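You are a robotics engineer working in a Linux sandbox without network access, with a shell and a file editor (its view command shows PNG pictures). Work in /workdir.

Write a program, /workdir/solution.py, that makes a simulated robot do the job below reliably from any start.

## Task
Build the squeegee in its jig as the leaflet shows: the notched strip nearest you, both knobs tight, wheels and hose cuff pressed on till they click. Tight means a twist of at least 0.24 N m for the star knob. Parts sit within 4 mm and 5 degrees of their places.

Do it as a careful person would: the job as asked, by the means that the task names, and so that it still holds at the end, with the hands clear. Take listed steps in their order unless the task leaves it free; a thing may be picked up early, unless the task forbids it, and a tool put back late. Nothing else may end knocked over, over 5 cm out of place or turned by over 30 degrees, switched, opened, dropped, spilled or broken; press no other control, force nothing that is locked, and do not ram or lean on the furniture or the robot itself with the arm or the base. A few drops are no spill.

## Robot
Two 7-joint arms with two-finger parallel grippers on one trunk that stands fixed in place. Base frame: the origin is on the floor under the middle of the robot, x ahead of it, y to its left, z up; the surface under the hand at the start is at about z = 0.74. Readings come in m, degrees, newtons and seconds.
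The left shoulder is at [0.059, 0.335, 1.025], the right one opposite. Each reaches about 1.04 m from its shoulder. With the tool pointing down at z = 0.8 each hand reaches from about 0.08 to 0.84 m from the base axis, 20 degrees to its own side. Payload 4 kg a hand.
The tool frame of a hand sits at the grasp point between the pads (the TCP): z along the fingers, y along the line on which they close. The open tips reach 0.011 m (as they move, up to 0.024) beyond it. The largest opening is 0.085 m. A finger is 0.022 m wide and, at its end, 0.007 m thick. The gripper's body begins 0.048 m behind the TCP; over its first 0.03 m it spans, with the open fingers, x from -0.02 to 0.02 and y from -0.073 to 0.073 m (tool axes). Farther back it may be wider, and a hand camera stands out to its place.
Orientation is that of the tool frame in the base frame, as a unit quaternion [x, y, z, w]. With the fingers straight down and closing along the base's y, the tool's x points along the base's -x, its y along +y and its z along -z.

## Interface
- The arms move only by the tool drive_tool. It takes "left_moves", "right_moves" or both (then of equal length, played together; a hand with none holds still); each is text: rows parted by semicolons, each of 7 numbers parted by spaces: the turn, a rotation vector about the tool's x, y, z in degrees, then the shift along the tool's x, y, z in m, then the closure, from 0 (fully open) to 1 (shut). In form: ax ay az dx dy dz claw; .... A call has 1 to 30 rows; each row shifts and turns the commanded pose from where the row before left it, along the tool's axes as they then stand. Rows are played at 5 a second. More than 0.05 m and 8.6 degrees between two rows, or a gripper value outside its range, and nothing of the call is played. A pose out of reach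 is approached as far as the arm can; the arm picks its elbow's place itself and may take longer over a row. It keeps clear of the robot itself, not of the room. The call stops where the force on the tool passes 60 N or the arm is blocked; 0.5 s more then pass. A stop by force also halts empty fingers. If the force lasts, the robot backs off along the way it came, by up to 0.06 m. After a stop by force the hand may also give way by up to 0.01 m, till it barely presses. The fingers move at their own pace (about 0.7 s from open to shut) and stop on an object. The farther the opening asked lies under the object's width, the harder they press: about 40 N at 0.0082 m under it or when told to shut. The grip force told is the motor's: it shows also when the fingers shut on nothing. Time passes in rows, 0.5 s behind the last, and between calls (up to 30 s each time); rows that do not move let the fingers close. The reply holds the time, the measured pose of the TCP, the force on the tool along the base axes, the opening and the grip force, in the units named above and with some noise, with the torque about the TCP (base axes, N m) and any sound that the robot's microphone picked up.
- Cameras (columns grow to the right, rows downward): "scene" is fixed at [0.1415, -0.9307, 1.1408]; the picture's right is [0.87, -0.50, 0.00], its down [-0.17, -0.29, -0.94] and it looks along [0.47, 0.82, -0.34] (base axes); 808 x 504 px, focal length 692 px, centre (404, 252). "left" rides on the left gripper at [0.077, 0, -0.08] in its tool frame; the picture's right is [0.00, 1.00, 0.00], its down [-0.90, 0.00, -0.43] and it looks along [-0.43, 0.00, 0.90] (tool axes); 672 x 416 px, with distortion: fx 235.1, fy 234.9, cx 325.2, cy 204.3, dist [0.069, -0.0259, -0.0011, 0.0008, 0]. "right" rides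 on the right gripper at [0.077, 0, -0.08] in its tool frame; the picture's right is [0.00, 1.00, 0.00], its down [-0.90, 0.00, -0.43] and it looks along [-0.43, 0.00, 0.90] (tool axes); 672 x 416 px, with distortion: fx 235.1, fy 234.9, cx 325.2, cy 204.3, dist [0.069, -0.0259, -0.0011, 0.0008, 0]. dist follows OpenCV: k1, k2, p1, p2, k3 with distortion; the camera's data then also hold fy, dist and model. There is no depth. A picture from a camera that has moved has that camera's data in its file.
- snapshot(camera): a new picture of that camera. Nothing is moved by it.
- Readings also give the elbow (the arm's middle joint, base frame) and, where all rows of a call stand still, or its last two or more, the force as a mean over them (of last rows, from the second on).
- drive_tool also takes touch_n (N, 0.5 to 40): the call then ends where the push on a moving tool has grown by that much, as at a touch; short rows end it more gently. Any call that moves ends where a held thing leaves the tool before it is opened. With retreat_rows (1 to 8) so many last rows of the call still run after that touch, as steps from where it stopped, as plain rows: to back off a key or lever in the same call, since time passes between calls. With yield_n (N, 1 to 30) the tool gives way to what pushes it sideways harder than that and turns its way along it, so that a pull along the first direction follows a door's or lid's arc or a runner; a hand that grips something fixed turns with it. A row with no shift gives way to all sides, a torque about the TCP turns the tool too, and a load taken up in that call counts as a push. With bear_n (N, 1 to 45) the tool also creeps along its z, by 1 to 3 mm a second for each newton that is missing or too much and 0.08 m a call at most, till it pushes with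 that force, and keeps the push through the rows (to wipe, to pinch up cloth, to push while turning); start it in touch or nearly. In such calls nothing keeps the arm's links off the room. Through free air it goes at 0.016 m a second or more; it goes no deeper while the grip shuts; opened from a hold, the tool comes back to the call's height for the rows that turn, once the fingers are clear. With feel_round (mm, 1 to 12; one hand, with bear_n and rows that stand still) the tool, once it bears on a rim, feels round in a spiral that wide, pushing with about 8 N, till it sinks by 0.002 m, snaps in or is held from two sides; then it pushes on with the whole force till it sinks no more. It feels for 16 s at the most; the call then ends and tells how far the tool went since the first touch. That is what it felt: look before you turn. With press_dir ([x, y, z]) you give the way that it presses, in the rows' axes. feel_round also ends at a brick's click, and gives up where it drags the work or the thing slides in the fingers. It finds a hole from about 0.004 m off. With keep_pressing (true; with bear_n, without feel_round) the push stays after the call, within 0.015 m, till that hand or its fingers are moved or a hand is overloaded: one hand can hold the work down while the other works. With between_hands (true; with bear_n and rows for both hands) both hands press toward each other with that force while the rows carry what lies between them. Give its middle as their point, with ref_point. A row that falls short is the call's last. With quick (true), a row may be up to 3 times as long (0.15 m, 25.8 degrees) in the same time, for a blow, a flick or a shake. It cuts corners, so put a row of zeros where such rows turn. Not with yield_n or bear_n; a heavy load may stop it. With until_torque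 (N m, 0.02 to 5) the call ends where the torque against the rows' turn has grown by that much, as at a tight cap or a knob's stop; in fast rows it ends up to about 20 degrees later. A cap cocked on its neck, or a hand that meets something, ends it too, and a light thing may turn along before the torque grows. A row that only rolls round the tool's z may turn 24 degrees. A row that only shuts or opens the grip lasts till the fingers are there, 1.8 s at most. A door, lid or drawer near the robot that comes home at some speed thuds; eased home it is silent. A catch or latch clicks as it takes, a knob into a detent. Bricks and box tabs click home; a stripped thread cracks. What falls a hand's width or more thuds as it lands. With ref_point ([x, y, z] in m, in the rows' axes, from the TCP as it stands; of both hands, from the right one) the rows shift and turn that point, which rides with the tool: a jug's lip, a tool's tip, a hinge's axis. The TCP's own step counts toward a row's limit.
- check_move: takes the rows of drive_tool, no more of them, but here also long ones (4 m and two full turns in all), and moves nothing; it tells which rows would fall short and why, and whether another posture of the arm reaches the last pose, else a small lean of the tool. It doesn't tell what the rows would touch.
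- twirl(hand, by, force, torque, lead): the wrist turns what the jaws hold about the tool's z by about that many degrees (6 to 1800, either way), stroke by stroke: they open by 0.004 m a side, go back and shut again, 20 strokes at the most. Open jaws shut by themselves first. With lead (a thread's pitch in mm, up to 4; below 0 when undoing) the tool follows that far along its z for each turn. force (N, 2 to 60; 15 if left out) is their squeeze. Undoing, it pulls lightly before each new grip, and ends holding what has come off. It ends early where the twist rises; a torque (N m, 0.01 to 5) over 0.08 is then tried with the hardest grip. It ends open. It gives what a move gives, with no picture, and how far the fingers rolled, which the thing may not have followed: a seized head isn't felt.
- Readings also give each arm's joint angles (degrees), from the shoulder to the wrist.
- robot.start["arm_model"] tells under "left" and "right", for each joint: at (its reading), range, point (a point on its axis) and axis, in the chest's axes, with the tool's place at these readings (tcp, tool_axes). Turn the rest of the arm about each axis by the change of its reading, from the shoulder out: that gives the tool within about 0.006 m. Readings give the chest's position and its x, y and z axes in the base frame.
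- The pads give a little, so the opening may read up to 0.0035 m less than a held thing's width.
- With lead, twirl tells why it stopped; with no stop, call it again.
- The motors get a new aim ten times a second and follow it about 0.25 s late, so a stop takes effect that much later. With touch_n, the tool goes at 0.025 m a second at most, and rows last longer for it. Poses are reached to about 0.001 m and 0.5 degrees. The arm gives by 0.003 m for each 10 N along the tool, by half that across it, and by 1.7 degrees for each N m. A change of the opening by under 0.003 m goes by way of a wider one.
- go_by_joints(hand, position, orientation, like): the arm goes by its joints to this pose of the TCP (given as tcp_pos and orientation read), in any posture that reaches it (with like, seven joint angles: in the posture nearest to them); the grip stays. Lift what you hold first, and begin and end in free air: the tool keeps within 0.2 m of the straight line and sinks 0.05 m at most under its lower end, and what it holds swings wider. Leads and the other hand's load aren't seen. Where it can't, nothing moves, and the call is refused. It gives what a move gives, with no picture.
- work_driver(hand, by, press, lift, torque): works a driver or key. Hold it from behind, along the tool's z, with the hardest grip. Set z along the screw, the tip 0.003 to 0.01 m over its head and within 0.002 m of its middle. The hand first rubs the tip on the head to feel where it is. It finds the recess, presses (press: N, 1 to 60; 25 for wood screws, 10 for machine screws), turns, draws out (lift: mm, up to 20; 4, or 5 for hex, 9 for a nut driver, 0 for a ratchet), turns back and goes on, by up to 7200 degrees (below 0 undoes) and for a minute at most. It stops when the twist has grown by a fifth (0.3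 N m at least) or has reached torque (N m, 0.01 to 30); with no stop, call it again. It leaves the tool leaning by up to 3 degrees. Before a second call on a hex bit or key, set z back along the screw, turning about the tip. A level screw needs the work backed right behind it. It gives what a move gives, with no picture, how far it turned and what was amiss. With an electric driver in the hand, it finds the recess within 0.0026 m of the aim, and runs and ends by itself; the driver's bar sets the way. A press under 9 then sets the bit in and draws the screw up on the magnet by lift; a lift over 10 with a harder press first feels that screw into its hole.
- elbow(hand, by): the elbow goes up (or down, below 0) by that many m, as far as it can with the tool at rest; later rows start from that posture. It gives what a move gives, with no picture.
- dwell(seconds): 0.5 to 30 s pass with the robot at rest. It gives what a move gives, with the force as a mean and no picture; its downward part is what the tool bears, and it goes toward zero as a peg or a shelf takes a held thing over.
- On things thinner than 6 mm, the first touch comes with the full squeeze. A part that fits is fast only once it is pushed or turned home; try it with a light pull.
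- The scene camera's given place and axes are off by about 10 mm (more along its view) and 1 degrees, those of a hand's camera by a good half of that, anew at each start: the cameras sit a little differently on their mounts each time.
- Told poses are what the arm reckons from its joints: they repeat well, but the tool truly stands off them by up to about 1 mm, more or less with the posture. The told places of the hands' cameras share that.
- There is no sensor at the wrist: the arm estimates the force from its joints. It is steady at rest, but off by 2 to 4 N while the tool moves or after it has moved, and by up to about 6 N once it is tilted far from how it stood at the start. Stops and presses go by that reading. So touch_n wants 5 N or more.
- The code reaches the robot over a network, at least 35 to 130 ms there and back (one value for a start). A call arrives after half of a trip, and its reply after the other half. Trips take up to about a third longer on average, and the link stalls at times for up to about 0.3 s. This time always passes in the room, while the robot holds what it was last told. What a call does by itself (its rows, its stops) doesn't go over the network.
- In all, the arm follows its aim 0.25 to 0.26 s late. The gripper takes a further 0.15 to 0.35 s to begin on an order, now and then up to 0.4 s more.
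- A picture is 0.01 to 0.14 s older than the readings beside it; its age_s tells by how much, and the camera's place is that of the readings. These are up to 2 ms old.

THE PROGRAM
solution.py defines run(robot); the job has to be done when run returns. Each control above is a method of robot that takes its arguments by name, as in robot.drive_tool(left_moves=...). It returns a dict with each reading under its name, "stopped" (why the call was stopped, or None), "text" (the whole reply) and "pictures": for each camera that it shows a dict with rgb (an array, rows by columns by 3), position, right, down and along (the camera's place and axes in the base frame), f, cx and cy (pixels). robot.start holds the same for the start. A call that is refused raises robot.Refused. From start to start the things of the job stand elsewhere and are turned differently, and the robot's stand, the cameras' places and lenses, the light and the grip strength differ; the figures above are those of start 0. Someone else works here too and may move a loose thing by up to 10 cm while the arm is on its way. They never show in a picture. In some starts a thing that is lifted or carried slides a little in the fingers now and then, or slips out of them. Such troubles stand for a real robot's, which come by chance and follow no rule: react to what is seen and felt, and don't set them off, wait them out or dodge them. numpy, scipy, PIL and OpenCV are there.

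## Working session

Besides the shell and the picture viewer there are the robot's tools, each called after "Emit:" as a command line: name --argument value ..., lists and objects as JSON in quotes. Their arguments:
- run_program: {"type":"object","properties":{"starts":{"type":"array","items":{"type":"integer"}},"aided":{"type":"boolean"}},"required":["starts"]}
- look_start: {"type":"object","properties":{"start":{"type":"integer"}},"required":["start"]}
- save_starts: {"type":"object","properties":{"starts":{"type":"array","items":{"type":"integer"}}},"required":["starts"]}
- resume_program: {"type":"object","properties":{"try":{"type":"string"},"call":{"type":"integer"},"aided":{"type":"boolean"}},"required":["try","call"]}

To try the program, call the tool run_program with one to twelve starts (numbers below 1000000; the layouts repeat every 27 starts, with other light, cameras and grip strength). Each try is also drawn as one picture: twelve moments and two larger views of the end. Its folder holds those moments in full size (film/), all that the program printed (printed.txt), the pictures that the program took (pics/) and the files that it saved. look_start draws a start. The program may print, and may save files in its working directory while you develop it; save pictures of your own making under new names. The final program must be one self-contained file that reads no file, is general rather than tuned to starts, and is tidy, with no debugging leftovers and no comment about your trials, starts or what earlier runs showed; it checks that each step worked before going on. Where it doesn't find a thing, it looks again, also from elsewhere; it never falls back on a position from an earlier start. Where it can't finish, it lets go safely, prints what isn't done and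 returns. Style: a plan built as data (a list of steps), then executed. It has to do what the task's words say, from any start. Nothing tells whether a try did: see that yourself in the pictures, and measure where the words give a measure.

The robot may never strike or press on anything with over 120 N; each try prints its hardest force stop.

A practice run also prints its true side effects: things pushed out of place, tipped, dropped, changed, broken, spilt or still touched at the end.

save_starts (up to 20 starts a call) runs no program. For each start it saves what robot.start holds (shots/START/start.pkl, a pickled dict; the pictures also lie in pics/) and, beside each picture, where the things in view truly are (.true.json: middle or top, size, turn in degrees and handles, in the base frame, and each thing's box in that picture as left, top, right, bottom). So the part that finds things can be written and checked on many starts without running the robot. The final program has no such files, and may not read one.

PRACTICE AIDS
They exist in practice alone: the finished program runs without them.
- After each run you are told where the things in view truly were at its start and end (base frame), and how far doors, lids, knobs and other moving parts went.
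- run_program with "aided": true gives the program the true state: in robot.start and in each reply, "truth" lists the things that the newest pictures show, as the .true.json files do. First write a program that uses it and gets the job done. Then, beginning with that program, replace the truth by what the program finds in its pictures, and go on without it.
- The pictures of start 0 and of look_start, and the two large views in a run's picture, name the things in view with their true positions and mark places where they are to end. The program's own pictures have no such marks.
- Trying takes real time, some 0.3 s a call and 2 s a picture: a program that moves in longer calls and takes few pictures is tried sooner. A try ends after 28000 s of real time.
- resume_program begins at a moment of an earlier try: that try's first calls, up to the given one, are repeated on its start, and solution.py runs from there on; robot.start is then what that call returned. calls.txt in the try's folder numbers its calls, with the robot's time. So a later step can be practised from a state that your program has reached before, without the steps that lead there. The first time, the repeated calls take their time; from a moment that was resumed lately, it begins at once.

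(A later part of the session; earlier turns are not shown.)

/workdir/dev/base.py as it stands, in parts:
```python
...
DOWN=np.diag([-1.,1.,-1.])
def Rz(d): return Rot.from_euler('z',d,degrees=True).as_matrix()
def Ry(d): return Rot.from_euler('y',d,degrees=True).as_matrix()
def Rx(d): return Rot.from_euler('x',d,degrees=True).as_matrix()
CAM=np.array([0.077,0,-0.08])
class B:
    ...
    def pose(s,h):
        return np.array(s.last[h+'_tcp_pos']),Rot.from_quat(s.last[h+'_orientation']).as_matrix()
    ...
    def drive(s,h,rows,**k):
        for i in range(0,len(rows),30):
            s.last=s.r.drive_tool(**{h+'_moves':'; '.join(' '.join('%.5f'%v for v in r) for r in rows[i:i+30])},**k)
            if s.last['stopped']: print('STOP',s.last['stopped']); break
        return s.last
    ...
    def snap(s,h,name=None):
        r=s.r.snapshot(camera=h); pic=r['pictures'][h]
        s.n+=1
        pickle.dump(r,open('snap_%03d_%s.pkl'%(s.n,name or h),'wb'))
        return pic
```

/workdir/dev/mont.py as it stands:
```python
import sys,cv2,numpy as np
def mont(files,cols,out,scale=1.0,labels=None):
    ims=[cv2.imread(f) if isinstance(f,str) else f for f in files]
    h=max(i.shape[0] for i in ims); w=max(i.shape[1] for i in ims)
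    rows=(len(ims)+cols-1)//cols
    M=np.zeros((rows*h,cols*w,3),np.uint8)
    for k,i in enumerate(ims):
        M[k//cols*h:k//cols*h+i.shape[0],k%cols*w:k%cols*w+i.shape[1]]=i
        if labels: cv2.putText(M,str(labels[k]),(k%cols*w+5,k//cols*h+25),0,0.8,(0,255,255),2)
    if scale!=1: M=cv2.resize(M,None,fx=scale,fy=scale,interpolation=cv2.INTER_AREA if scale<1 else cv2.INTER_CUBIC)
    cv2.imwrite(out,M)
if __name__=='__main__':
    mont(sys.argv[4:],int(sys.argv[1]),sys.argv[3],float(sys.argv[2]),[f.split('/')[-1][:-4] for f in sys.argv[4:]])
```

View /workdir/dev/m.png

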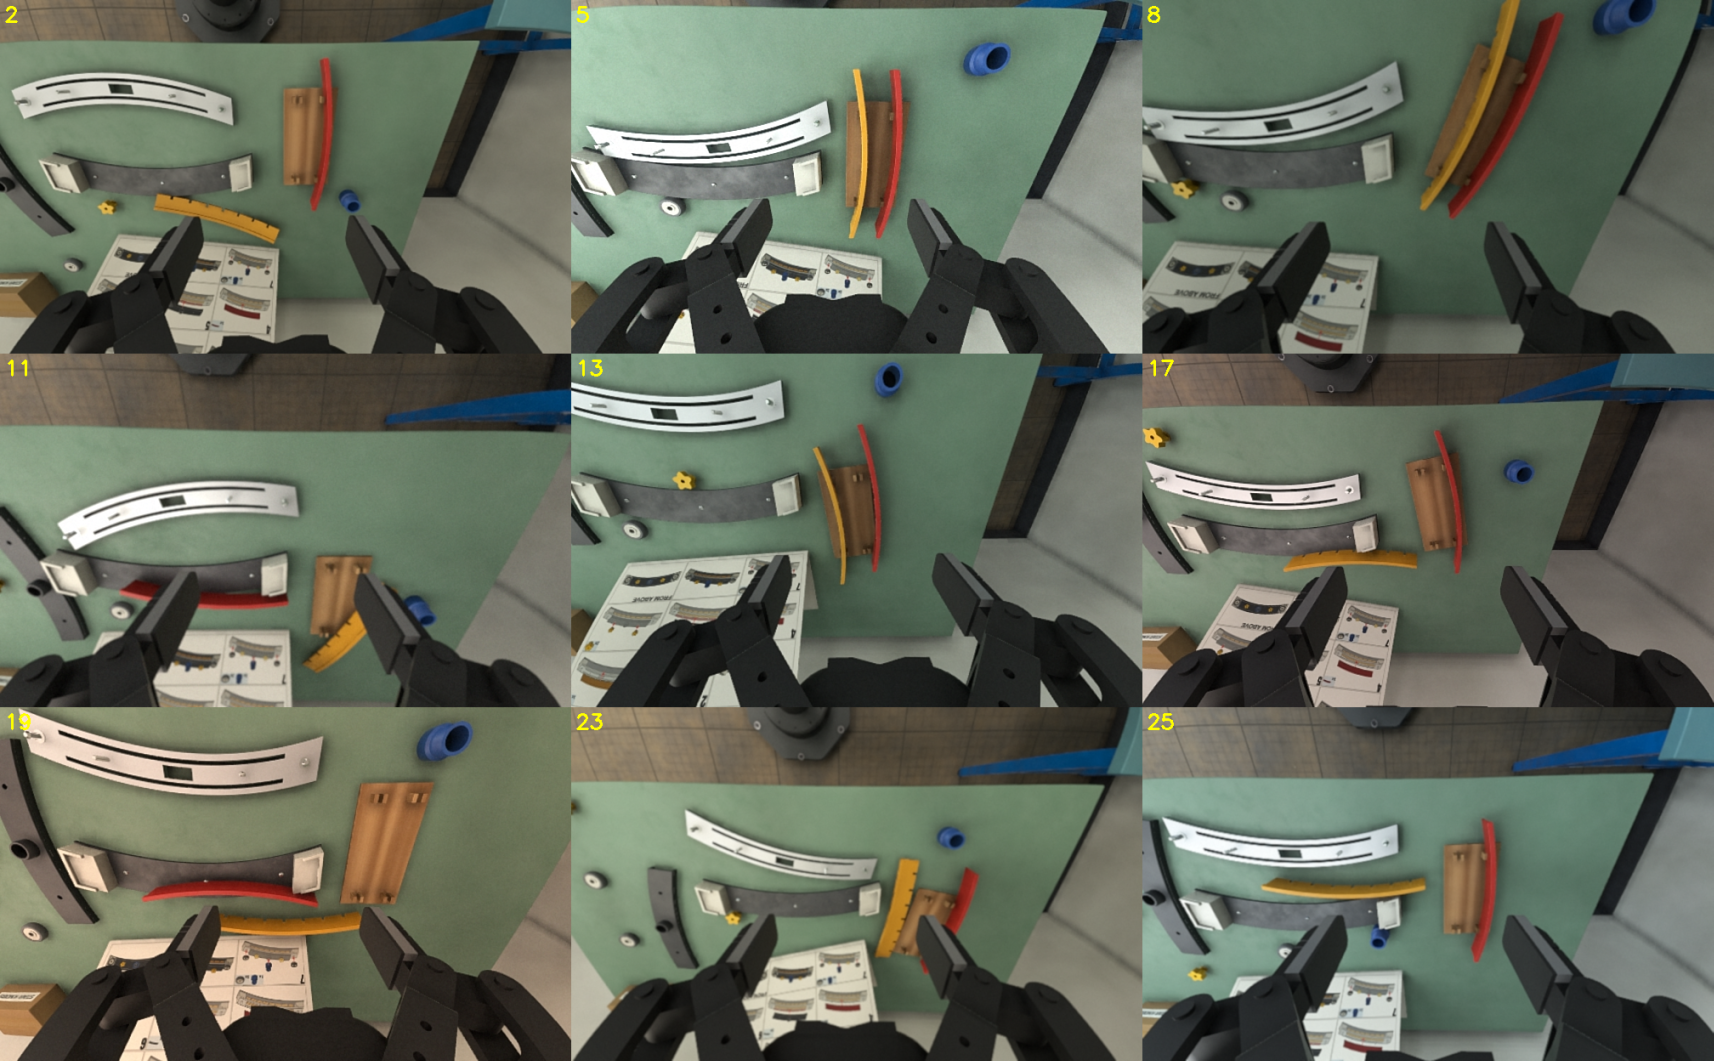

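```bash
cd /workdir; cat >> dev/base.py <<'E'
    def go(s,h,p1,psi,tilt=(0,0),claw=None,step=0.045,**k):
        # tilt = rotation about tool x, tool y (deg); psi unwrapped
        if not hasattr(s,'psi'): s.psi={'left':(0,0,0),'right':(0,0,0)}
        p,R=s.pose(h); a0=np.array(s.psi[h],float); a1=np.array([psi,tilt[0],tilt[1]],float)
        if claw is not None: s.claw[h]=claw
        p1=np.array(p1,float)
        n=max(1,int(np.ceil(max(np.linalg.norm(p1-p)/step,np.linalg.norm(a1-a0)/8.0))))
        rows=[]; pp,RR=p,R
        for i in range(1,n+1):
            a=a0+(a1-a0)*i/n; Ri=ori(*a); pi=p+(p1-p)*i/n
            rows.append(list(Rot.from_matrix(RR.T@Ri).as_rotvec(degrees=True))+list(RR.T@(pi-pp))+[s.claw[h]]); pp,RR=pi,Ri
        s.drive(h,rows,**k); s.psi[h]=a1
        p,R=s.pose(h)
        print('go',h,p1,a1,'err',(p-p1)*1000,Rot.from_matrix(ori(*a1).T@R).as_rotvec(degrees=True).round(2),'t',s.last['t'],'F',s.last[h+'_contact_force'],'J',s.last[h+'_joint angles'])
    def view(s,h,tgt,d,psi,tilt=(0,0),name=None):
        R=ori(psi,*tilt); look=R@np.array([-0.28,0,0.96])
        s.go(h,np.array(tgt)-look*d-R@CAM,psi,tilt); s.snap(h,name)
def ori(psi,tx=0,ty=0): return Rz(psi)@DOWN@Rx(tx)@Ry(ty)
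E
cat > dev/e3.py <<'E'
def run(robot):
    b=B(robot)
    b.go('right',[0.45,-0.4,1.05],-20)
    h='left'
    T=[0.54,0.04,0.75]
    for psi,tilt,d in ((0,(0,0),0.3),(0,(0,-20),0.25),(45,(0,0),0.25),(90,(0,0),0.3),(90,(-20,0),0.25),(135,(0,0),0.25),(180,(0,0),0.3),(180,(0,20),0.25),(225,(0,0),0.25),(270,(0,0),0.3),(270,(25,0),0.25),(270,(0,-25),0.25)):
        b.view(h,T,d,psi,tilt)
    b.view(h,[0.53,0.2,0.76],0.15,270,(0,0))
    b.view(h,[0.53,0.2,0.76],0.17,270,(35,0))
    b.view(h,[0.58,0.2,0.76],0.15,180,(0,0))
    b.view(h,[0.58,0.2,0.76],0.15,90,(0,0))
    b.view(h,[0.55,0.29,0.76],0.26,90,(0,0))
    b.view(h,[0.55,0.29,0.76],0.26,90,(0,-25))
    b.view(h,[0.393,0.443,0.76],0.15,90,(0,-25))
    b.view(h,[0.393,0.443,0.76],0.15,60,(0,10))
    b.view(h,[0.42,0.29,0.77],0.16,20,(0,-35))
    # fine moves
    b.go(h,[0.55,0.5,0.85],90)
    def rd():
        p,R=b.pose(h); return np.r_[p*1000,Rot.from_matrix(ori(90).T@R).as_rotvec(degrees=True)].round(2)
    print('fine',rd())
    for i in range(3):
        b.last=robot.dwell(seconds=0.5); print('dwell',rd())
    for i in range(3):
        b.drive(h,[[0]*7]); print('zero',rd())
    for i in range(6):
        b.drive(h,[[0,0,0,0.0003,0,0,0]]); print('+0.3x',rd())
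    for i in range(6):
        b.drive(h,[[0,0,0,-0.0003,0,0,0]]); print('-0.3x',rd())
    for i in range(5):
        b.drive(h,[[0,0,0.15,0,0,0,0]]); print('+0.15rz',rd())
    for i in range(5):
        b.drive(h,[[0,0,-0.15,0,0,0,0]]); print('-0.15rz',rd())
    for c in (0,0.2,0.4,0.6,0.8,0.95):
        b.go(h,[0.55,0.5,0.775],90,claw=c)
        b.drive(h,[[0,0,0,0,0,0.002,c]]*20,touch_n=6)
        print('touch',c,b.last[h+'_gripper_width'],rd(),b.last[h+'_contact_force'])
        b.last=robot.dwell(seconds=0.5); print('   ',rd(),b.last[h+'_contact_force'])
    print(b.last['text'])
    b.go(h,[0.45,0.4,1.0],30,claw=0)
    h='right'
    T=[0.574,-0.289,0.75]
    for psi,tilt,d in ((0,(0,0),0.25),(-45,(0,0),0.22),(-90,(0,0),0.22),(-90,(0,-25),0.22),(-180,(0,0),0.25),(-270,(0,0),0.22)):
        b.view(h,T,d,psi,tilt)
    b.view(h,[0.43,-0.29,0.75],0.16,-10,(0,-35))
    b.view(h,[0.5,-0.47,0.75],0.15,-60,(0,0))
    b.view(h,[0.5,-0.47,0.75],0.15,-60,(0,-35))
    b.view(h,[0.656,-0.105,0.75],0.16,-90,(0,0))
    b.view(h,[0.736,-0.452,0.75],0.15,-30,(0,-35))
E
cat dev/base.py dev/e3.py > solution.py
```

```text
(no output)
```

Emit:
run_program --starts '[5]' --aided true

```text
start 5: the program ran to its end; ended at 129 s after 114 calls; force stops 0; side effects: none; picture: runs/006_start5/film.png
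truly, at the start (base frame, m): squeegee frame middle [0.512, 0.02, 0.758], turned -83.0 degrees; notched rubber strip middle [0.554, 0.267, 0.767], turned 0.0 degrees; plain rubber strip middle [0.554, 0.321, 0.767], turned 0.0 degrees; squeegee cover middle [0.574, -0.289, 0.755], turned 177.0 degrees; star knob middle [0.477, -0.443, 0.751], turned -154.0 degrees; star knob middle [0.539, -0.503, 0.751], turned -163.0 degrees; bumper wheel middle [0.736, -0.452, 0.747], turned 77.0 degrees; bumper wheel middle [0.656, -0.105, 0.747], turned 88.0 degrees; hose cuff middle [0.393, 0.443, 0.762], turned 100.0 degrees; strip rack middle [0.554, 0.298, 0.752], turned 0.0 degrees; leaflet middle [0.859, 0.107, 0.873], turned -101.0 degrees
truly, at the end (base frame, m): squeegee frame middle [0.512, 0.02, 0.758], turned -83.0 degrees; notched rubber strip middle [0.554, 0.267, 0.767], turned 0.0 degrees; plain rubber strip middle [0.554, 0.321, 0.767], turned 0.0 degrees; squeegee cover middle [0.574, -0.289, 0.755], turned 177.0 degrees; star knob middle [0.477, -0.443, 0.751], turned -154.0 degrees; star knob middle [0.539, -0.503, 0.751], turned -163.0 degrees; bumper wheel middle [0.736, -0.452, 0.747], turned 77.0 degrees; bumper wheel middle [0.656, -0.105, 0.747], turned 88.0 degrees; hose cuff middle [0.393, 0.443, 0.762], turned 100.0 degrees; star knobs carton middle [0.945, -0.48, 0.775], turned -86.0 degrees; strip rack middle [0.554, 0.298, 0.752], turned 0.0 degrees
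09, 0.6641, 1.136]
right_tcp_pos: [0.4497, -0.4001, 1.0505]
right_orientation: [0.175, 0.985, 0.001, 0.001]
right_contact_force: [-0.7, 1.3, 1.0]
right_mean force: [-0.64, 1.25, 1.05]
right_moment: [-0.17, -0.08, -0.1]
right_gripper_width: 0.0851
right_grasp_force: 0.2
right_joint angles: [-58.7, 29.1, -75.4, 90.0, 28.3, 82.9, 141.3]
right_elbow: [0.1551, -0.505, 1.3949]
chest position: [0.0002, -0.0, 1.0247]
chest axes: [[1.0, 0.0, 0.0], [0.0, 1.0, 0.0], [0.0, 0.0, 1.0]]
go left [0.45 0.4  1.  ] [30.  0.  0.] err [0.  0.4 0.2] [ 0.19  0.17 -0.27] t 98.0 F [1.0, 0.4, -0.4] J [-56.5, 57.8, -105.2, 96.6, 55.6, 99.1, 102.5]
go right [ 0.581 -0.289  0.91 ] [0. 0. 0.] err [-0.2 -1.   0.4] [0.23 0.11 0.  ] t 100.3 F [-0.8, 1.2, 1.5] J [-26.5, 50.7, -62.2, 80.9, 45.2, 75.4, 141.8]
go right [ 0.5849 -0.2999  0.8812] [-45.   0.   0.] err [ 0.0106  1.3894 -1.2   ] [ 0.    0.   -0.23] t 102.8 F [0.1, 1.0, 0.6] J [-23.7, 48.7, -51.2, 82.7, 39.4, 67.5, 101.9]
go right [ 0.574  -0.3044  0.8812] [-90.   0.   0.] err [-0.1 -1.   0.2] [-0.    0.32  0.32] t 104.6 F [0.6, 1.0, 0.7] J [-20.4, 43.4, -40.3, 85.4, 29.8, 62.3, 63.5]
go right [ 0.574  -0.2475  0.8754] [-90.   0. -25.] err [-0.2     0.6096 -0.0159] [-0.19 -0.32 -0.12] t 106.0 F [-0.2, 3.5, 1.3] J [7.4, 47.7, -28.6, 78.3, 43.8, 77.5, 42.6]
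go right [ 0.567 -0.289  0.91 ] [-180.    0.    0.] err [ 0.1 -0.2  0. ] [0.34 0.11 0.34] t 109.0 F [-0.5, 1.2, 0.7] J [-7.3, 35.5, -19.0, 85.2, 12.2, 61.2, -14.6]
go right [ 0.574  -0.2736  0.8812] [-270.    0.    0.] err [-0.7 -0.  -0. ] [-0.16 -0.   -0.08] t 112.0 F [-0.8, 0.4, 1.5] J [9.6, 36.9, 5.8, 86.0, -4.1, 57.5, -92.6]
go right [ 0.4144 -0.2872  0.8288] [-10.   0. -35.] err [ 7.3979 -0.3503  1.8412] [6.15 1.56 9.16] t 119.7 F [-1.4, 1.6, 1.0] J [-6.5, 35.8, -45.9, 145.0, 107.1, 52.5, 27.0]
go right [ 0.5175 -0.5003  0.814 ] [-60.   0.   0.] err [-0.3     0.3109  1.7   ] [ 0.26 -0.02  0.26] t 122.0 F [0.0, 1.7, 1.2] J [-49.8, 51.5, -51.3, 94.6, 46.5, 57.7, 102.2]
go right [ 0.496  -0.463   0.8225] [-60.   0. -35.] err [-0.4807 -0.1616 -0.1009] [-0.43  0.02  0.04] t 123.9 F [-1.0, 2.9, 0.9] J [-8.4, 35.9, -15.4, 125.1, 89.2, 39.3, 35.2]
go right [ 0.656  -0.1372  0.8236] [-90.   0.   0.] err [ 0.6 -0.9 -2.5] [ 0.16 -0.16  0.16] t 126.3 F [-1.3, -0.3, 0.3] J [2.8, 60.4, -37.5, 59.6, 34.4, 70.1, 53.0]
go right [ 0.729  -0.448   0.8225] [-30.   0. -35.] err [-0.0384  0.8807  1.3991] [-0.11  0.09 -0.09] t 128.7 F [-1.1, 3.9, 2.1] J [-19.8, 50.9, -28.1, 90.5, 82.4, 34.1, 88.2]
```

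```bash
cd /workdir; sed -n 1,75p runs/006_start5/printed.txt | cut -c1-190; grep -E "^(stopped|touch|left_|.*sound)" runs/006_start5/printed.txt | head -0; sed -n 76,95p runs/006_start5/printed.txt | cut -c1-200
```

```text
go right [ 0.45 -0.4   1.05] [-20.   0.   0.] err [-0.8 -0.7  0.5] [-0.13 -0.09  0.15] t 1.4 F [0.2, 1.9, 0.4] J [-59.0, 29.1, -75.6, 90.1, 28.2, 82.7, 141.4]
go left [0.533 0.04  0.958] [0. 0. 0.] err [ 0.4 -0.3 -0.4] [0. 0. 0.] t 3.1 F [-0.7, 0.4, 0.2] J [15.0, 41.4, -32.7, 68.9, 21.7, 75.7, 133.6]
go left [0.4919 0.04   0.9027] [  0.   0. -20.] err [-0.2546  0.2     1.055 ] [ 0.09 -0.15 -0.13] t 4.3 F [1.8, 1.7, -2.5] J [24.3, 30.2, -24.8, 101.9, 40.5, 42.3, 106.8]
go left [0.5449 0.0449 0.91  ] [45.  0.  0.] err [-0.3497 -1.1497 -0.8   ] [-0.04  0.11 -0.03] t 6.3 F [0.2, 1.1, -0.9] J [18.7, 43.0, -22.7, 72.0, 16.4, 68.2, 93.1]
go left [0.54  0.033 0.958] [90.  0.  0.] err [0.6 1.1 0.3] [ 0.16 -0.   -0.08] t 8.1 F [-0.5, 0.4, -1.3] J [25.2, 39.3, -12.5, 67.1, 8.2, 74.4, 52.8]
go left [0.5947 0.047  0.9004] [ 90. -20.   0.] err [ 0.3768 -0.3     0.5492] [-0.19 -0.17  0.05] t 9.5 F [-0.6, 1.7, 0.5] J [21.6, 67.9, -13.3, 21.6, 3.2, 109.2, 61.9]
go left [0.5351 0.0449 0.91  ] [135.   0.   0.] err [-0.4503  0.8503 -0.5   ] [0.09 0.21 0.03] t 11.6 F [0.4, 0.6, -1.0] J [29.5, 39.4, -2.5, 75.3, 1.8, 65.2, 12.9]
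go left [0.547 0.04  0.958] [180.   0.   0.] err [ 0.1 -0.7  0.1] [ 0.11 -0.   -0.  ] t 13.4 F [-1.3, 0.5, -0.9] J [35.0, 39.0, 8.4, 66.8, -5.4, 74.7, -27.0]
go left [0.4787 0.04   0.898 ] [180.   0.  20.] err [0.3011 0.2    0.4433] [ 0.06 -0.3  -0.34] t 14.7 F [-1.3, 0.3, -0.6] J [54.6, 27.6, 17.1, 104.9, 8.6, 33.6, -47.2]
go left [0.5351 0.0351 0.91  ] [225.   0.   0.] err [-0.6503 -1.6503 -0.1   ] [0.   0.   0.48] t 16.7 F [0.3, 0.3, 0.8] J [42.9, 40.9, 20.6, 74.2, -14.4, 67.4, -65.9]
go left [0.54  0.047 0.958] [270.   0.   0.] err [0.2 1.3 0.4] [-0.41 -0.08 -0.16] t 18.5 F [0.7, 0.7, -1.9] J [47.1, 39.2, 32.2, 70.8, -20.3, 75.1, -106.0]
go left [0.6076 0.033  0.895 ] [270.  25.   0.] err [-11.6189   2.5      8.9908] [-3.48  0.02  0.08] t 20.4 F [0.6, 1.9, -0.5] J [26.3, 72.2, 23.9, 10.7, -31.7, 117.7, -114.6]
go left [0.54   0.1013 0.898 ] [270.   0. -25.] err [ 0.3    -0.3748 -0.1676] [-0.24 -0.08  0.05] t 22.5 F [-0.1, -1.7, 0.4] J [19.1, 34.9, 11.9, 93.3, -39.8, 54.8, -75.2]
go left [0.53  0.165 0.824] [270.   0.   0.] err [0.4 0.6 0.8] [ 0.08  0.24 -0.  ] t 23.9 F [-0.8, 1.3, 0.6] J [34.7, 41.2, 24.9, 94.0, -21.1, 49.7, -91.4]
go left [0.5777 0.1706 0.8282] [270.  35.   0.] err [0.0784 0.1    0.1465] [-0.18  0.1   0.05] t 25.7 F [1.3, 0.3, 0.0] J [14.0, 73.7, 5.8, 27.4, -12.5, 113.2, -102.0]
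go left [0.545 0.2   0.824] [180.   0.   0.] err [-0.2 -1.1  0.6] [-0.23 -0.11  0.23] t 28.9 F [0.5, 1.5, -2.8] J [6.9, 41.1, -12.8, 92.1, 10.9, 48.2, -23.8]
go left [0.58  0.235 0.824] [90.  0.  0.] err [-1.   0.4 -1.6] [-0.   -0.16 -0.16] t 31.9 F [-0.3, 1.2, -1.5] J [-9.9, 48.8, -36.1, 86.0, 32.6, 56.0, 54.5]
go left [0.55   0.2942 0.9296] [90.  0.  0.] err [0.  0.  0.4] [ 0.08  0.08 -0.16] t 33.0 F [-0.5, 1.0, -1.9] J [-20.6, 37.0, -41.4, 86.6, 25.8, 66.1, 64.2]
go left [0.55   0.2221 0.9155] [ 90.   0. -25.] err [1.     0.6696 0.0152] [-0.22  0.09  0.13] t 34.5 F [0.3, 2.3, -1.4] J [9.8, 43.7, -29.4, 77.8, 40.4, 82.0, 42.7]
go left [0.393  0.4477 0.8328] [ 90.   0. -25.] err [-0.4    -0.1732 -0.1953] [ 0.2  -0.08 -0.21] t 36.6 F [-1.1, 2.1, 1.1] J [-14.6, 30.1, -22.4, 126.1, 57.1, 44.4, 36.1]
go left [0.4158 0.4825 0.817 ] [60.  0. 10.] err [-0.7909  0.125   0.15  ] [-0.13  0.12 -0.14] t 38.6 F [-0.2, 0.3, -0.5] J [-64.7, 52.9, -62.0, 106.2, 44.4, 60.1, 103.9]
go left [0.4051 0.2846 0.8488] [ 20.   0. -35.] err [ 1.4833 13.6171 -2.5588] [-1.62  3.63 -2.39] t 41.9 F [0.6, 0.8, -2.9] J [-25.0, 58.2, -85.7, 144.8, 94.1, 86.5, 37.0]
go left [0.55 0.5  0.85] [90.  0.  0.] err [ 0.5 -0.2  0.9] [0.   0.16 0.16] t 44.5 F [-1.3, 0.6, -0.9] J [-54.7, 70.7, -85.6, 85.8, 70.4, 87.1, 60.3]
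fine [550.5  499.8  850.9    0.     0.16   0.16]
dwell [550.3  499.7  851.1    0.16  -0.16   0.4 ]
dwell [550.3  499.6  851.     0.24  -0.24   0.32]
dwell [550.3  499.6  851.     0.24  -0.24   0.32]
zero [550.3  499.6  851.     0.24  -0.24   0.32]
zero [550.3  499.6  851.     0.24  -0.24   0.32]
zero [550.3  499.6  851.     0.24  -0.24   0.32]
+0.3x [550.3  499.6  851.     0.24  -0.24   0.32]
+0.3x [550.3  499.6  851.     0.24  -0.24   0.32]
+0.3x [550.8  498.7  851.     0.16  -0.16   0.32]
+0.3x [550.9  498.8  851.2    0.16  -0.16   0.32]
+0.3x [550.8  498.8  851.1    0.16  -0.16   0.32]
+0.3x [550.9  498.8  851.1    0.16  -0.16   0.32]
-0.3x [550.8  498.8  851.1    0.16  -0.16   0.32]
-0.3x [550.9  498.8  851.1    0.16  -0.16   0.32]
-0.3x [550.8  498.8  851.1    0.16  -0.16   0.32]
-0.3x [550.3  499.6  851.     0.16  -0.16   0.32]
-0.3x [550.3  499.6  851.     0.16  -0.16   0.32]
-0.3x [550.3  499.6  851.     0.16  -0.16   0.32]
+0.15rz [550.3  499.6  851.     0.16  -0.16   0.32]
+0.15rz [550.3  499.6  851.     0.16  -0.16   0.32]
+0.15rz [550.3  499.6  851.     0.16  -0.16   0.32]
+0.15rz [550.3  499.6  851.1    0.16  -0.16   0.81]
+0.15rz [550.3  499.6  851.     0.16  -0.16   0.81]
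-0.15rz [550.3  499.6  851.     0.16  -0.16   0.81]
-0.15rz [550.3  499.6  851.     0.16  -0.16   0.81]
-0.15rz [550.3  499.6  851.     0.16  -0.16   0.32]
-0.15rz [550.3  499.6  851.1    0.16  -0.16   0.32]
-0.15rz [550.3  499.6  851.     0.16  -0.16   0.32]
go left [0.55  0.5   0.775] [90.  0.  0.] err [0.2 0.3 0. ] [ 0.08 -0.24 -0.08] t 67.4 F [1.2, 1.3, 0.2] J [-54.5, 76.8, -80.7, 89.3, 76.8, 81.1, 57.2]
STOP stopped in row 16 (left hand): the force on the tool changed by as much as was asked; the commanded pose now lies on the row's line, as far along as the tool got
touch 0 0.0851 [550.4  500.7  751.     0.08  -0.08  -0.16] [-0.6, -0.1, 1.4]
    [550.5  500.9  751.1    0.08  -0.24  -0.16] [-0.2, -0.1, 0.4]
go left [0.55  0.5   0.775] [90.  0.  0.] err [-0.1 -0.8 -0.9] [-0.08  0.08 -0.08] t 73.3 F [-0.3, 0.5, -1.4] J [-54.4, 76.2, -79.6, 89.1, 75.7, 80.2, 57.7]
STOP stopped in row 12 (left hand): the force on the tool changed by as much as was asked; the commanded pose now lies on the row's line, as far along as the tool got
touch 0.2 0.0684 [549.4  499.1  756.7    0.     0.16  -0.08] [-0.3, 0.9, 1.7]
    [549.6  499.2  756.8    0.     0.16  -0.08] [0.1, 0.9, 1.4]
go left [0.55  0.5   0.775] [90.  0.  0.] err [ 0.1  0.4 -0.1] [ 0.    0.16 -0.08] t 78.5 F [0.5, 2.1, 0.0] J [-54.5, 76.2, -79.7, 89.0, 75.6, 80.2, 57.9]
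STOP stopped in row 10 (left hand): the force on the tool changed by as much as was asked; the commanded pose now lies on the row's line, as far along as the tool got
touch 0.4 0.0511 [550.3  500.1  760.8    0.     0.16  -0.08] [0.0, -0.1, -0.7]
    [550.4  500.2  760.8    0.     0.16  -0.08] [0.0, -0.5, -0.1]
go left [0.55  0.5   0.775] [90.  0.  0.] err [-0.5  0.1 -0.5] [ 0.    0.16 -0.08] t 83.4 F [0.3, -0.1, -2.8] J [-54.5, 75.7, -79.0, 89.1, 75.1, 79.5, 58.0]
STOP stopped in row 9 (left hand): the force on the tool changed by as much as was asked; the commanded pose now lies on the row's line, as far along as the tool got
touch 0.6 0.0344 [549.7  500.   763.2    0.     0.16  -0.08] [-1.8, 0.4, 0.4]
    [549.8  500.1  763.2    0.     0.16  -0.08] [-2.0, 0.8, 0.2]
go left [0.55  0.5   0.775] [90.  0.  0.] err [ 0.  -0.5  0. ] [-0.   -0.16  0.16] t 87.9 F [-0.6, 0.8, -1.2] J [-54.2, 75.2, -78.4, 89.2, 74.9, 79.1, 58.1]
STOP stopped in row 9 (left hand): the force on the tool changed by as much as was asked; the commanded pose now lies on the row's line, as far along as the tool got
touch 0.8 0.0173 [549.6  499.7  764.2   -0.08  -0.24   0.16] [0.4, 1.8, 1.2]
    [549.8  499.7  764.2   -0.    -0.16   0.16] [1.3, 1.8, 0.4]
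go left [0.55  0.5   0.775] [90.  0.  0.] err [ 0.2 -0.4  0.2] [-0.   -0.16  0.16] t 92.5 F [-1.4, 2.0, -1.2] J [-54.1, 74.8, -77.8, 89.1, 74.4, 78.6, 58.4]
STOP stopped in row 8 (left hand): the force on the tool changed by as much as was asked; the commanded pose now lies on the row's line, as far along as the tool got
touch 0.95 0.0044 [550.3  499.7  764.2   -0.    -0.16   0.16] [-0.2, 1.0, -0.8]
    [550.4  499.8  764.2   -0.    -0.16   0.16] [-0.7, 1.1, -0.7]
t: 95.7
left_tcp_pos: [0.5504, 0.4998, 0.7642]
left_orientation: [-0.706, 0.708, 0.001, 0.001]
left_contact_force: [-0.7, 1.1, -0.7]
left_mean force: [-0.55, 1.03, -0.55]
left_moment: [-0.03, -0.15, 0.11]
left_gripper_width: 0.0047
left_grasp_force: 0.0
left_joint angles: [-53.9, 75.5, -76.8, 89.4, 75.1, 77.5, 58.1]
left_elbow: [0.2909, 0.6641, 1.136]
right_tcp_pos: [0.4497, -0.4001, 1.0505]
right_orientation: [0.175, 0.985, 0.001, 0.001]
right_contact_force: [-0.7, 1.3, 1.0]
right_mean force: [-0.64, 1.25, 1.05]
right_moment: [-0.17, -0.08, -0.1]
right_gripper_width: 0.0851
right_grasp_force: 0.2
right_joint angles: [-58.7, 29.1, -75.4, 90.0, 28.3, 82.9, 141.3]
right_elbow: [0.1551, -0.505, 1.3949]
```

```bash
cd /workdir; cat > dev/e4.py <<'E'
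def run(robot):
    b=B(robot); h='left'
    b.go(h,[0.55,0.1,0.85],90)
    b.last=robot.dwell(seconds=1)
    def rd():
        p,R=b.pose(h); return np.r_[p*1000,Rot.from_matrix(ori(90).T@R).as_rotvec(degrees=True)].round(2)
    for name,k,d in (('x',3,0.0002),('y',4,0.0002),('z',5,0.0002),('rz',2,0.1),('ry',1,0.1)):
        c=0; prev=None
        for sg in [1]*18+[-1]*18:
            r=[0]*7; r[k]=sg*d; c+=sg
            b.drive(h,[r]); v=rd()
            if prev is None or np.abs(v-prev).max()>0.21: print(name,c,v,b.last[h+'_joint angles']); prev=v
E
cat dev/base.py dev/e4.py > solution.py
```

```text
(no output)
```

Emit:
run_program --starts '[5]'

```text
start 5: the program ran to its end; ended at 138 s after 182 calls; force stops 0; side effects: none; picture: runs/007_start5/film.png
truly, at the start (base frame, m): squeegee frame middle [0.512, 0.02, 0.758], turned -83.0 degrees; notched rubber strip middle [0.554, 0.267, 0.767], turned 0.0 degrees; plain rubber strip middle [0.554, 0.321, 0.767], turned 0.0 degrees; squeegee cover middle [0.574, -0.289, 0.755], turned 177.0 degrees; star knob middle [0.477, -0.443, 0.751], turned -154.0 degrees; star knob middle [0.539, -0.503, 0.751], turned -163.0 degrees; bumper wheel middle [0.736, -0.452, 0.747], turned 77.0 degrees; bumper wheel middle [0.656, -0.105, 0.747], turned 88.0 degrees; hose cuff middle [0.393, 0.443, 0.762], turned 100.0 degrees; strip rack middle [0.554, 0.298, 0.752], turned 0.0 degrees; leaflet middle [0.859, 0.107, 0.873], turned -101.0 degrees
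truly, at the end (base frame, m): squeegee frame middle [0.512, 0.02, 0.758], turned -83.0 degrees; notched rubber strip middle [0.554, 0.267, 0.767], turned 0.0 degrees; plain rubber strip middle [0.554, 0.321, 0.767], turned 0.0 degrees; squeegee cover middle [0.574, -0.289, 0.755], turned 177.0 degrees; star knob middle [0.477, -0.443, 0.751], turned -154.0 degrees; star knob middle [0.539, -0.503, 0.751], turned -163.0 degrees; bumper wheel middle [0.736, -0.452, 0.747], turned 77.0 degrees; bumper wheel middle [0.656, -0.105, 0.747], turned 88.0 degrees; hose cuff middle [0.393, 0.443, 0.762], turned 100.0 degrees; strip rack middle [0.554, 0.298, 0.752], turned 0.0 degrees; leaflet middle [0.859, 0.107, 0.873], turned -101.0 degrees
3, -9.9, 82.9, 7.8, 55.3, 58.9]
y 14 [547.9  100.1  849.9    0.     0.32   0.16] [19.3, 42.4, -9.9, 82.7, 7.8, 55.4, 59.0]
y 8 [548.7  100.4  850.     0.     0.32   0.16] [19.2, 42.5, -9.9, 82.6, 7.8, 55.5, 59.1]
y 3 [549.4  100.1  850.     0.     0.32   0.16] [19.2, 42.6, -9.9, 82.3, 7.8, 55.6, 59.1]
y 2 [549.5  100.1  850.4    0.     0.32   0.16] [19.2, 42.5, -9.9, 82.3, 7.8, 55.6, 59.1]
z 1 [549.4  100.1  850.3    0.     0.32   0.16] [19.2, 42.5, -9.9, 82.3, 7.8, 55.6, 59.1]
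z 3 [549.9  100.1  850.     0.     0.32   0.16] [19.2, 42.6, -9.9, 82.2, 7.8, 55.7, 59.1]
z 4 [549.9   99.9  848.9    0.     0.32   0.16] [19.2, 42.7, -9.9, 82.3, 7.9, 55.5, 59.1]
z 9 [549.8   99.9  847.8    0.     0.32   0.16] [19.2, 42.8, -9.9, 82.4, 7.9, 55.4, 59.1]
z 14 [549.8   99.9  846.8    0.     0.32   0.16] [19.2, 42.9, -9.9, 82.4, 7.9, 55.3, 59.1]
z 12 [549.8  100.   848.1    0.08   0.24   0.16] [19.2, 42.8, -9.9, 82.4, 7.9, 55.4, 59.1]
z 7 [549.9   99.9  849.2    0.08   0.24   0.16] [19.2, 42.7, -9.9, 82.3, 7.9, 55.5, 59.1]
z 2 [550.    99.8  850.1    0.08   0.24   0.16] [19.2, 42.6, -10.0, 82.2, 7.9, 55.7, 59.1]
rz 1 [550.    99.8  850.     0.     0.32   0.16] [19.2, 42.6, -10.0, 82.2, 7.9, 55.7, 59.1]
rz 4 [550.    99.8  850.1    0.08   0.24   0.65] [19.1, 42.6, -10.1, 82.2, 8.0, 55.7, 59.5]
rz 9 [550.1   99.9  850.1    0.08   0.24   1.13] [19.0, 42.6, -10.2, 82.2, 8.1, 55.7, 59.9]
rz 14 [550.1   99.9  850.1    0.08   0.24   1.62] [18.9, 42.6, -10.4, 82.2, 8.2, 55.7, 60.3]
rz 12 [550.    99.8  850.     0.     0.32   1.13] [19.0, 42.6, -10.2, 82.2, 8.1, 55.7, 59.9]
rz 7 [550.    99.8  850.     0.     0.32   0.49] [19.1, 42.6, -10.1, 82.2, 8.0, 55.7, 59.5]
rz 2 [550.    99.8  850.     0.     0.32  -0.  ] [19.2, 42.6, -10.0, 82.2, 7.9, 55.7, 59.1]
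ry 1 [550.    99.8  850.1    0.16   0.32   0.08] [19.2, 42.6, -10.0, 82.2, 7.9, 55.7, 59.1]
ry 7 [549.9   99.9  850.2    0.16   0.81   0.16] [18.8, 42.4, -10.2, 82.7, 7.7, 55.1, 59.3]
ry 11 [550.5   99.7  850.5    0.     1.3    0.16] [18.3, 42.5, -10.6, 82.6, 7.3, 55.1, 59.9]
ry 16 [550.1  100.   850.3    0.24   1.7    0.16] [17.9, 42.3, -10.8, 83.1, 7.1, 54.5, 60.1]
ry 13 [550.1   99.9  850.5    0.     1.13   0.16] [18.4, 42.4, -10.5, 82.7, 7.4, 55.1, 59.8]
ry 8 [550.3   99.9  850.5   -0.08   0.73   0.16] [18.7, 42.6, -10.3, 82.2, 7.6, 55.6, 59.5]
ry 3 [550.2  100.   850.3    0.08   0.08   0.08] [19.3, 42.6, -9.9, 82.2, 8.1, 55.7, 58.9]
ry 2 [550.5  100.5  850.2    0.16   0.32   0.08] [19.1, 42.6, -10.0, 82.2, 7.9, 55.7, 59.1]
```

```bash
cd /workdir
cat > dev/g0.py <<'E'
import numpy as np,cv2,pickle,glob
from scipy.spatial.transform import Rotation as Rot
np.set_printoptions(precision=4,suppress=True,linewidth=160)
def Rz(d): return Rot.from_euler('z',d,degrees=True).as_matrix()
class V:
    def __init__(s,f):
        r=pickle.load(open(f,'rb')); s.h=list(r['pictures'])[0]; p=r['pictures'][s.h]; s.r=r
        s.rgb=p['rgb']; s.R=np.array([p['right'],p['down'],p['along']]).T; u,_,vt=np.linalg.svd(s.R); s.R=u@vt; s.p=np.array(p['position']); s.pic=p
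        s.img=cv2.GaussianBlur(s.rgb.astype(np.float32),(0,0),0.6); s.d=np.zeros(6)
    def cam(s,d=None):
        d=s.d if d is None else d
        return s.R@Rot.from_rotvec(d[3:]).as_matrix(),s.p+s.R@d[:3]
    def proj(s,P,d=None):
        R,p=s.cam(d); q=(P-p)@R; z=np.maximum(q[:,2],1e-3); x=q[:,0]/z; y=q[:,1]/z; r2=x*x+y*y
        k1,k2,p1,p2,_=s.pic['dist']; g=1+k1*r2+k2*r2*r2
        uv=np.c_[(x*g+2*p1*x*y+p2*(r2+2*x*x))*s.pic['f']+s.pic['cx'],(y*g+p1*(r2+2*y*y)+2*p2*x*y)*s.pic['fy']+s.pic['cy']]
        uv[(r2>3)|(q[:,2]<0.01)]=-1000
        return uv
    def ortho(s,c,yaw,z,xs,ys,res):
        X,Y=np.meshgrid(np.arange(xs[0],xs[1],res),np.arange(ys[1],ys[0],-res))
        P=np.c_[X.ravel(),Y.ravel(),0*X.ravel()]@Rz(yaw).T+[c[0],c[1],z]
        uv=s.proj(P).astype(np.float32).reshape(*X.shape,2)
        im=cv2.remap(s.rgb[:,:,::-1],uv[...,0],uv[...,1],cv2.INTER_CUBIC).copy()
        for x in np.arange(np.ceil(xs[0]*100),xs[1]*100): 
            u=int(round((x/100-xs[0])/res)); cv2.line(im,(u,0),(u,12 if x%5==0 else 5),(0,255,255))
            if x%5==0: cv2.putText(im,'%d'%(x*10),(u+2,24),0,0.45,(0,255,255))
        for y in np.arange(np.ceil(ys[0]*100),ys[1]*100): 
            u=int(round((ys[1]-y/100)/res)); cv2.line(im,(0,u),(12 if y%5==0 else 5,u),(0,255,255))
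            if y%5==0: cv2.putText(im,'%d'%(y*10),(14,u+4),0,0.45,(0,255,255))
        return im
def load(run): return [V(f) for f in sorted(glob.glob(f'runs/{run}/snap_*.pkl'))]
E
python3 -c "
import sys; sys.path.insert(0,'dev')
from g0 import *
vs=load('006_start5')
ims=[vs[i].ortho((0.512,0.02),-83,0.748,(-0.22,0.22),(-0.06,0.06),0.0003) for i in (0,1,6)]
cv2.imwrite('dev/m.png',np.vstack(ims))
"
```

```text
(no output)
```

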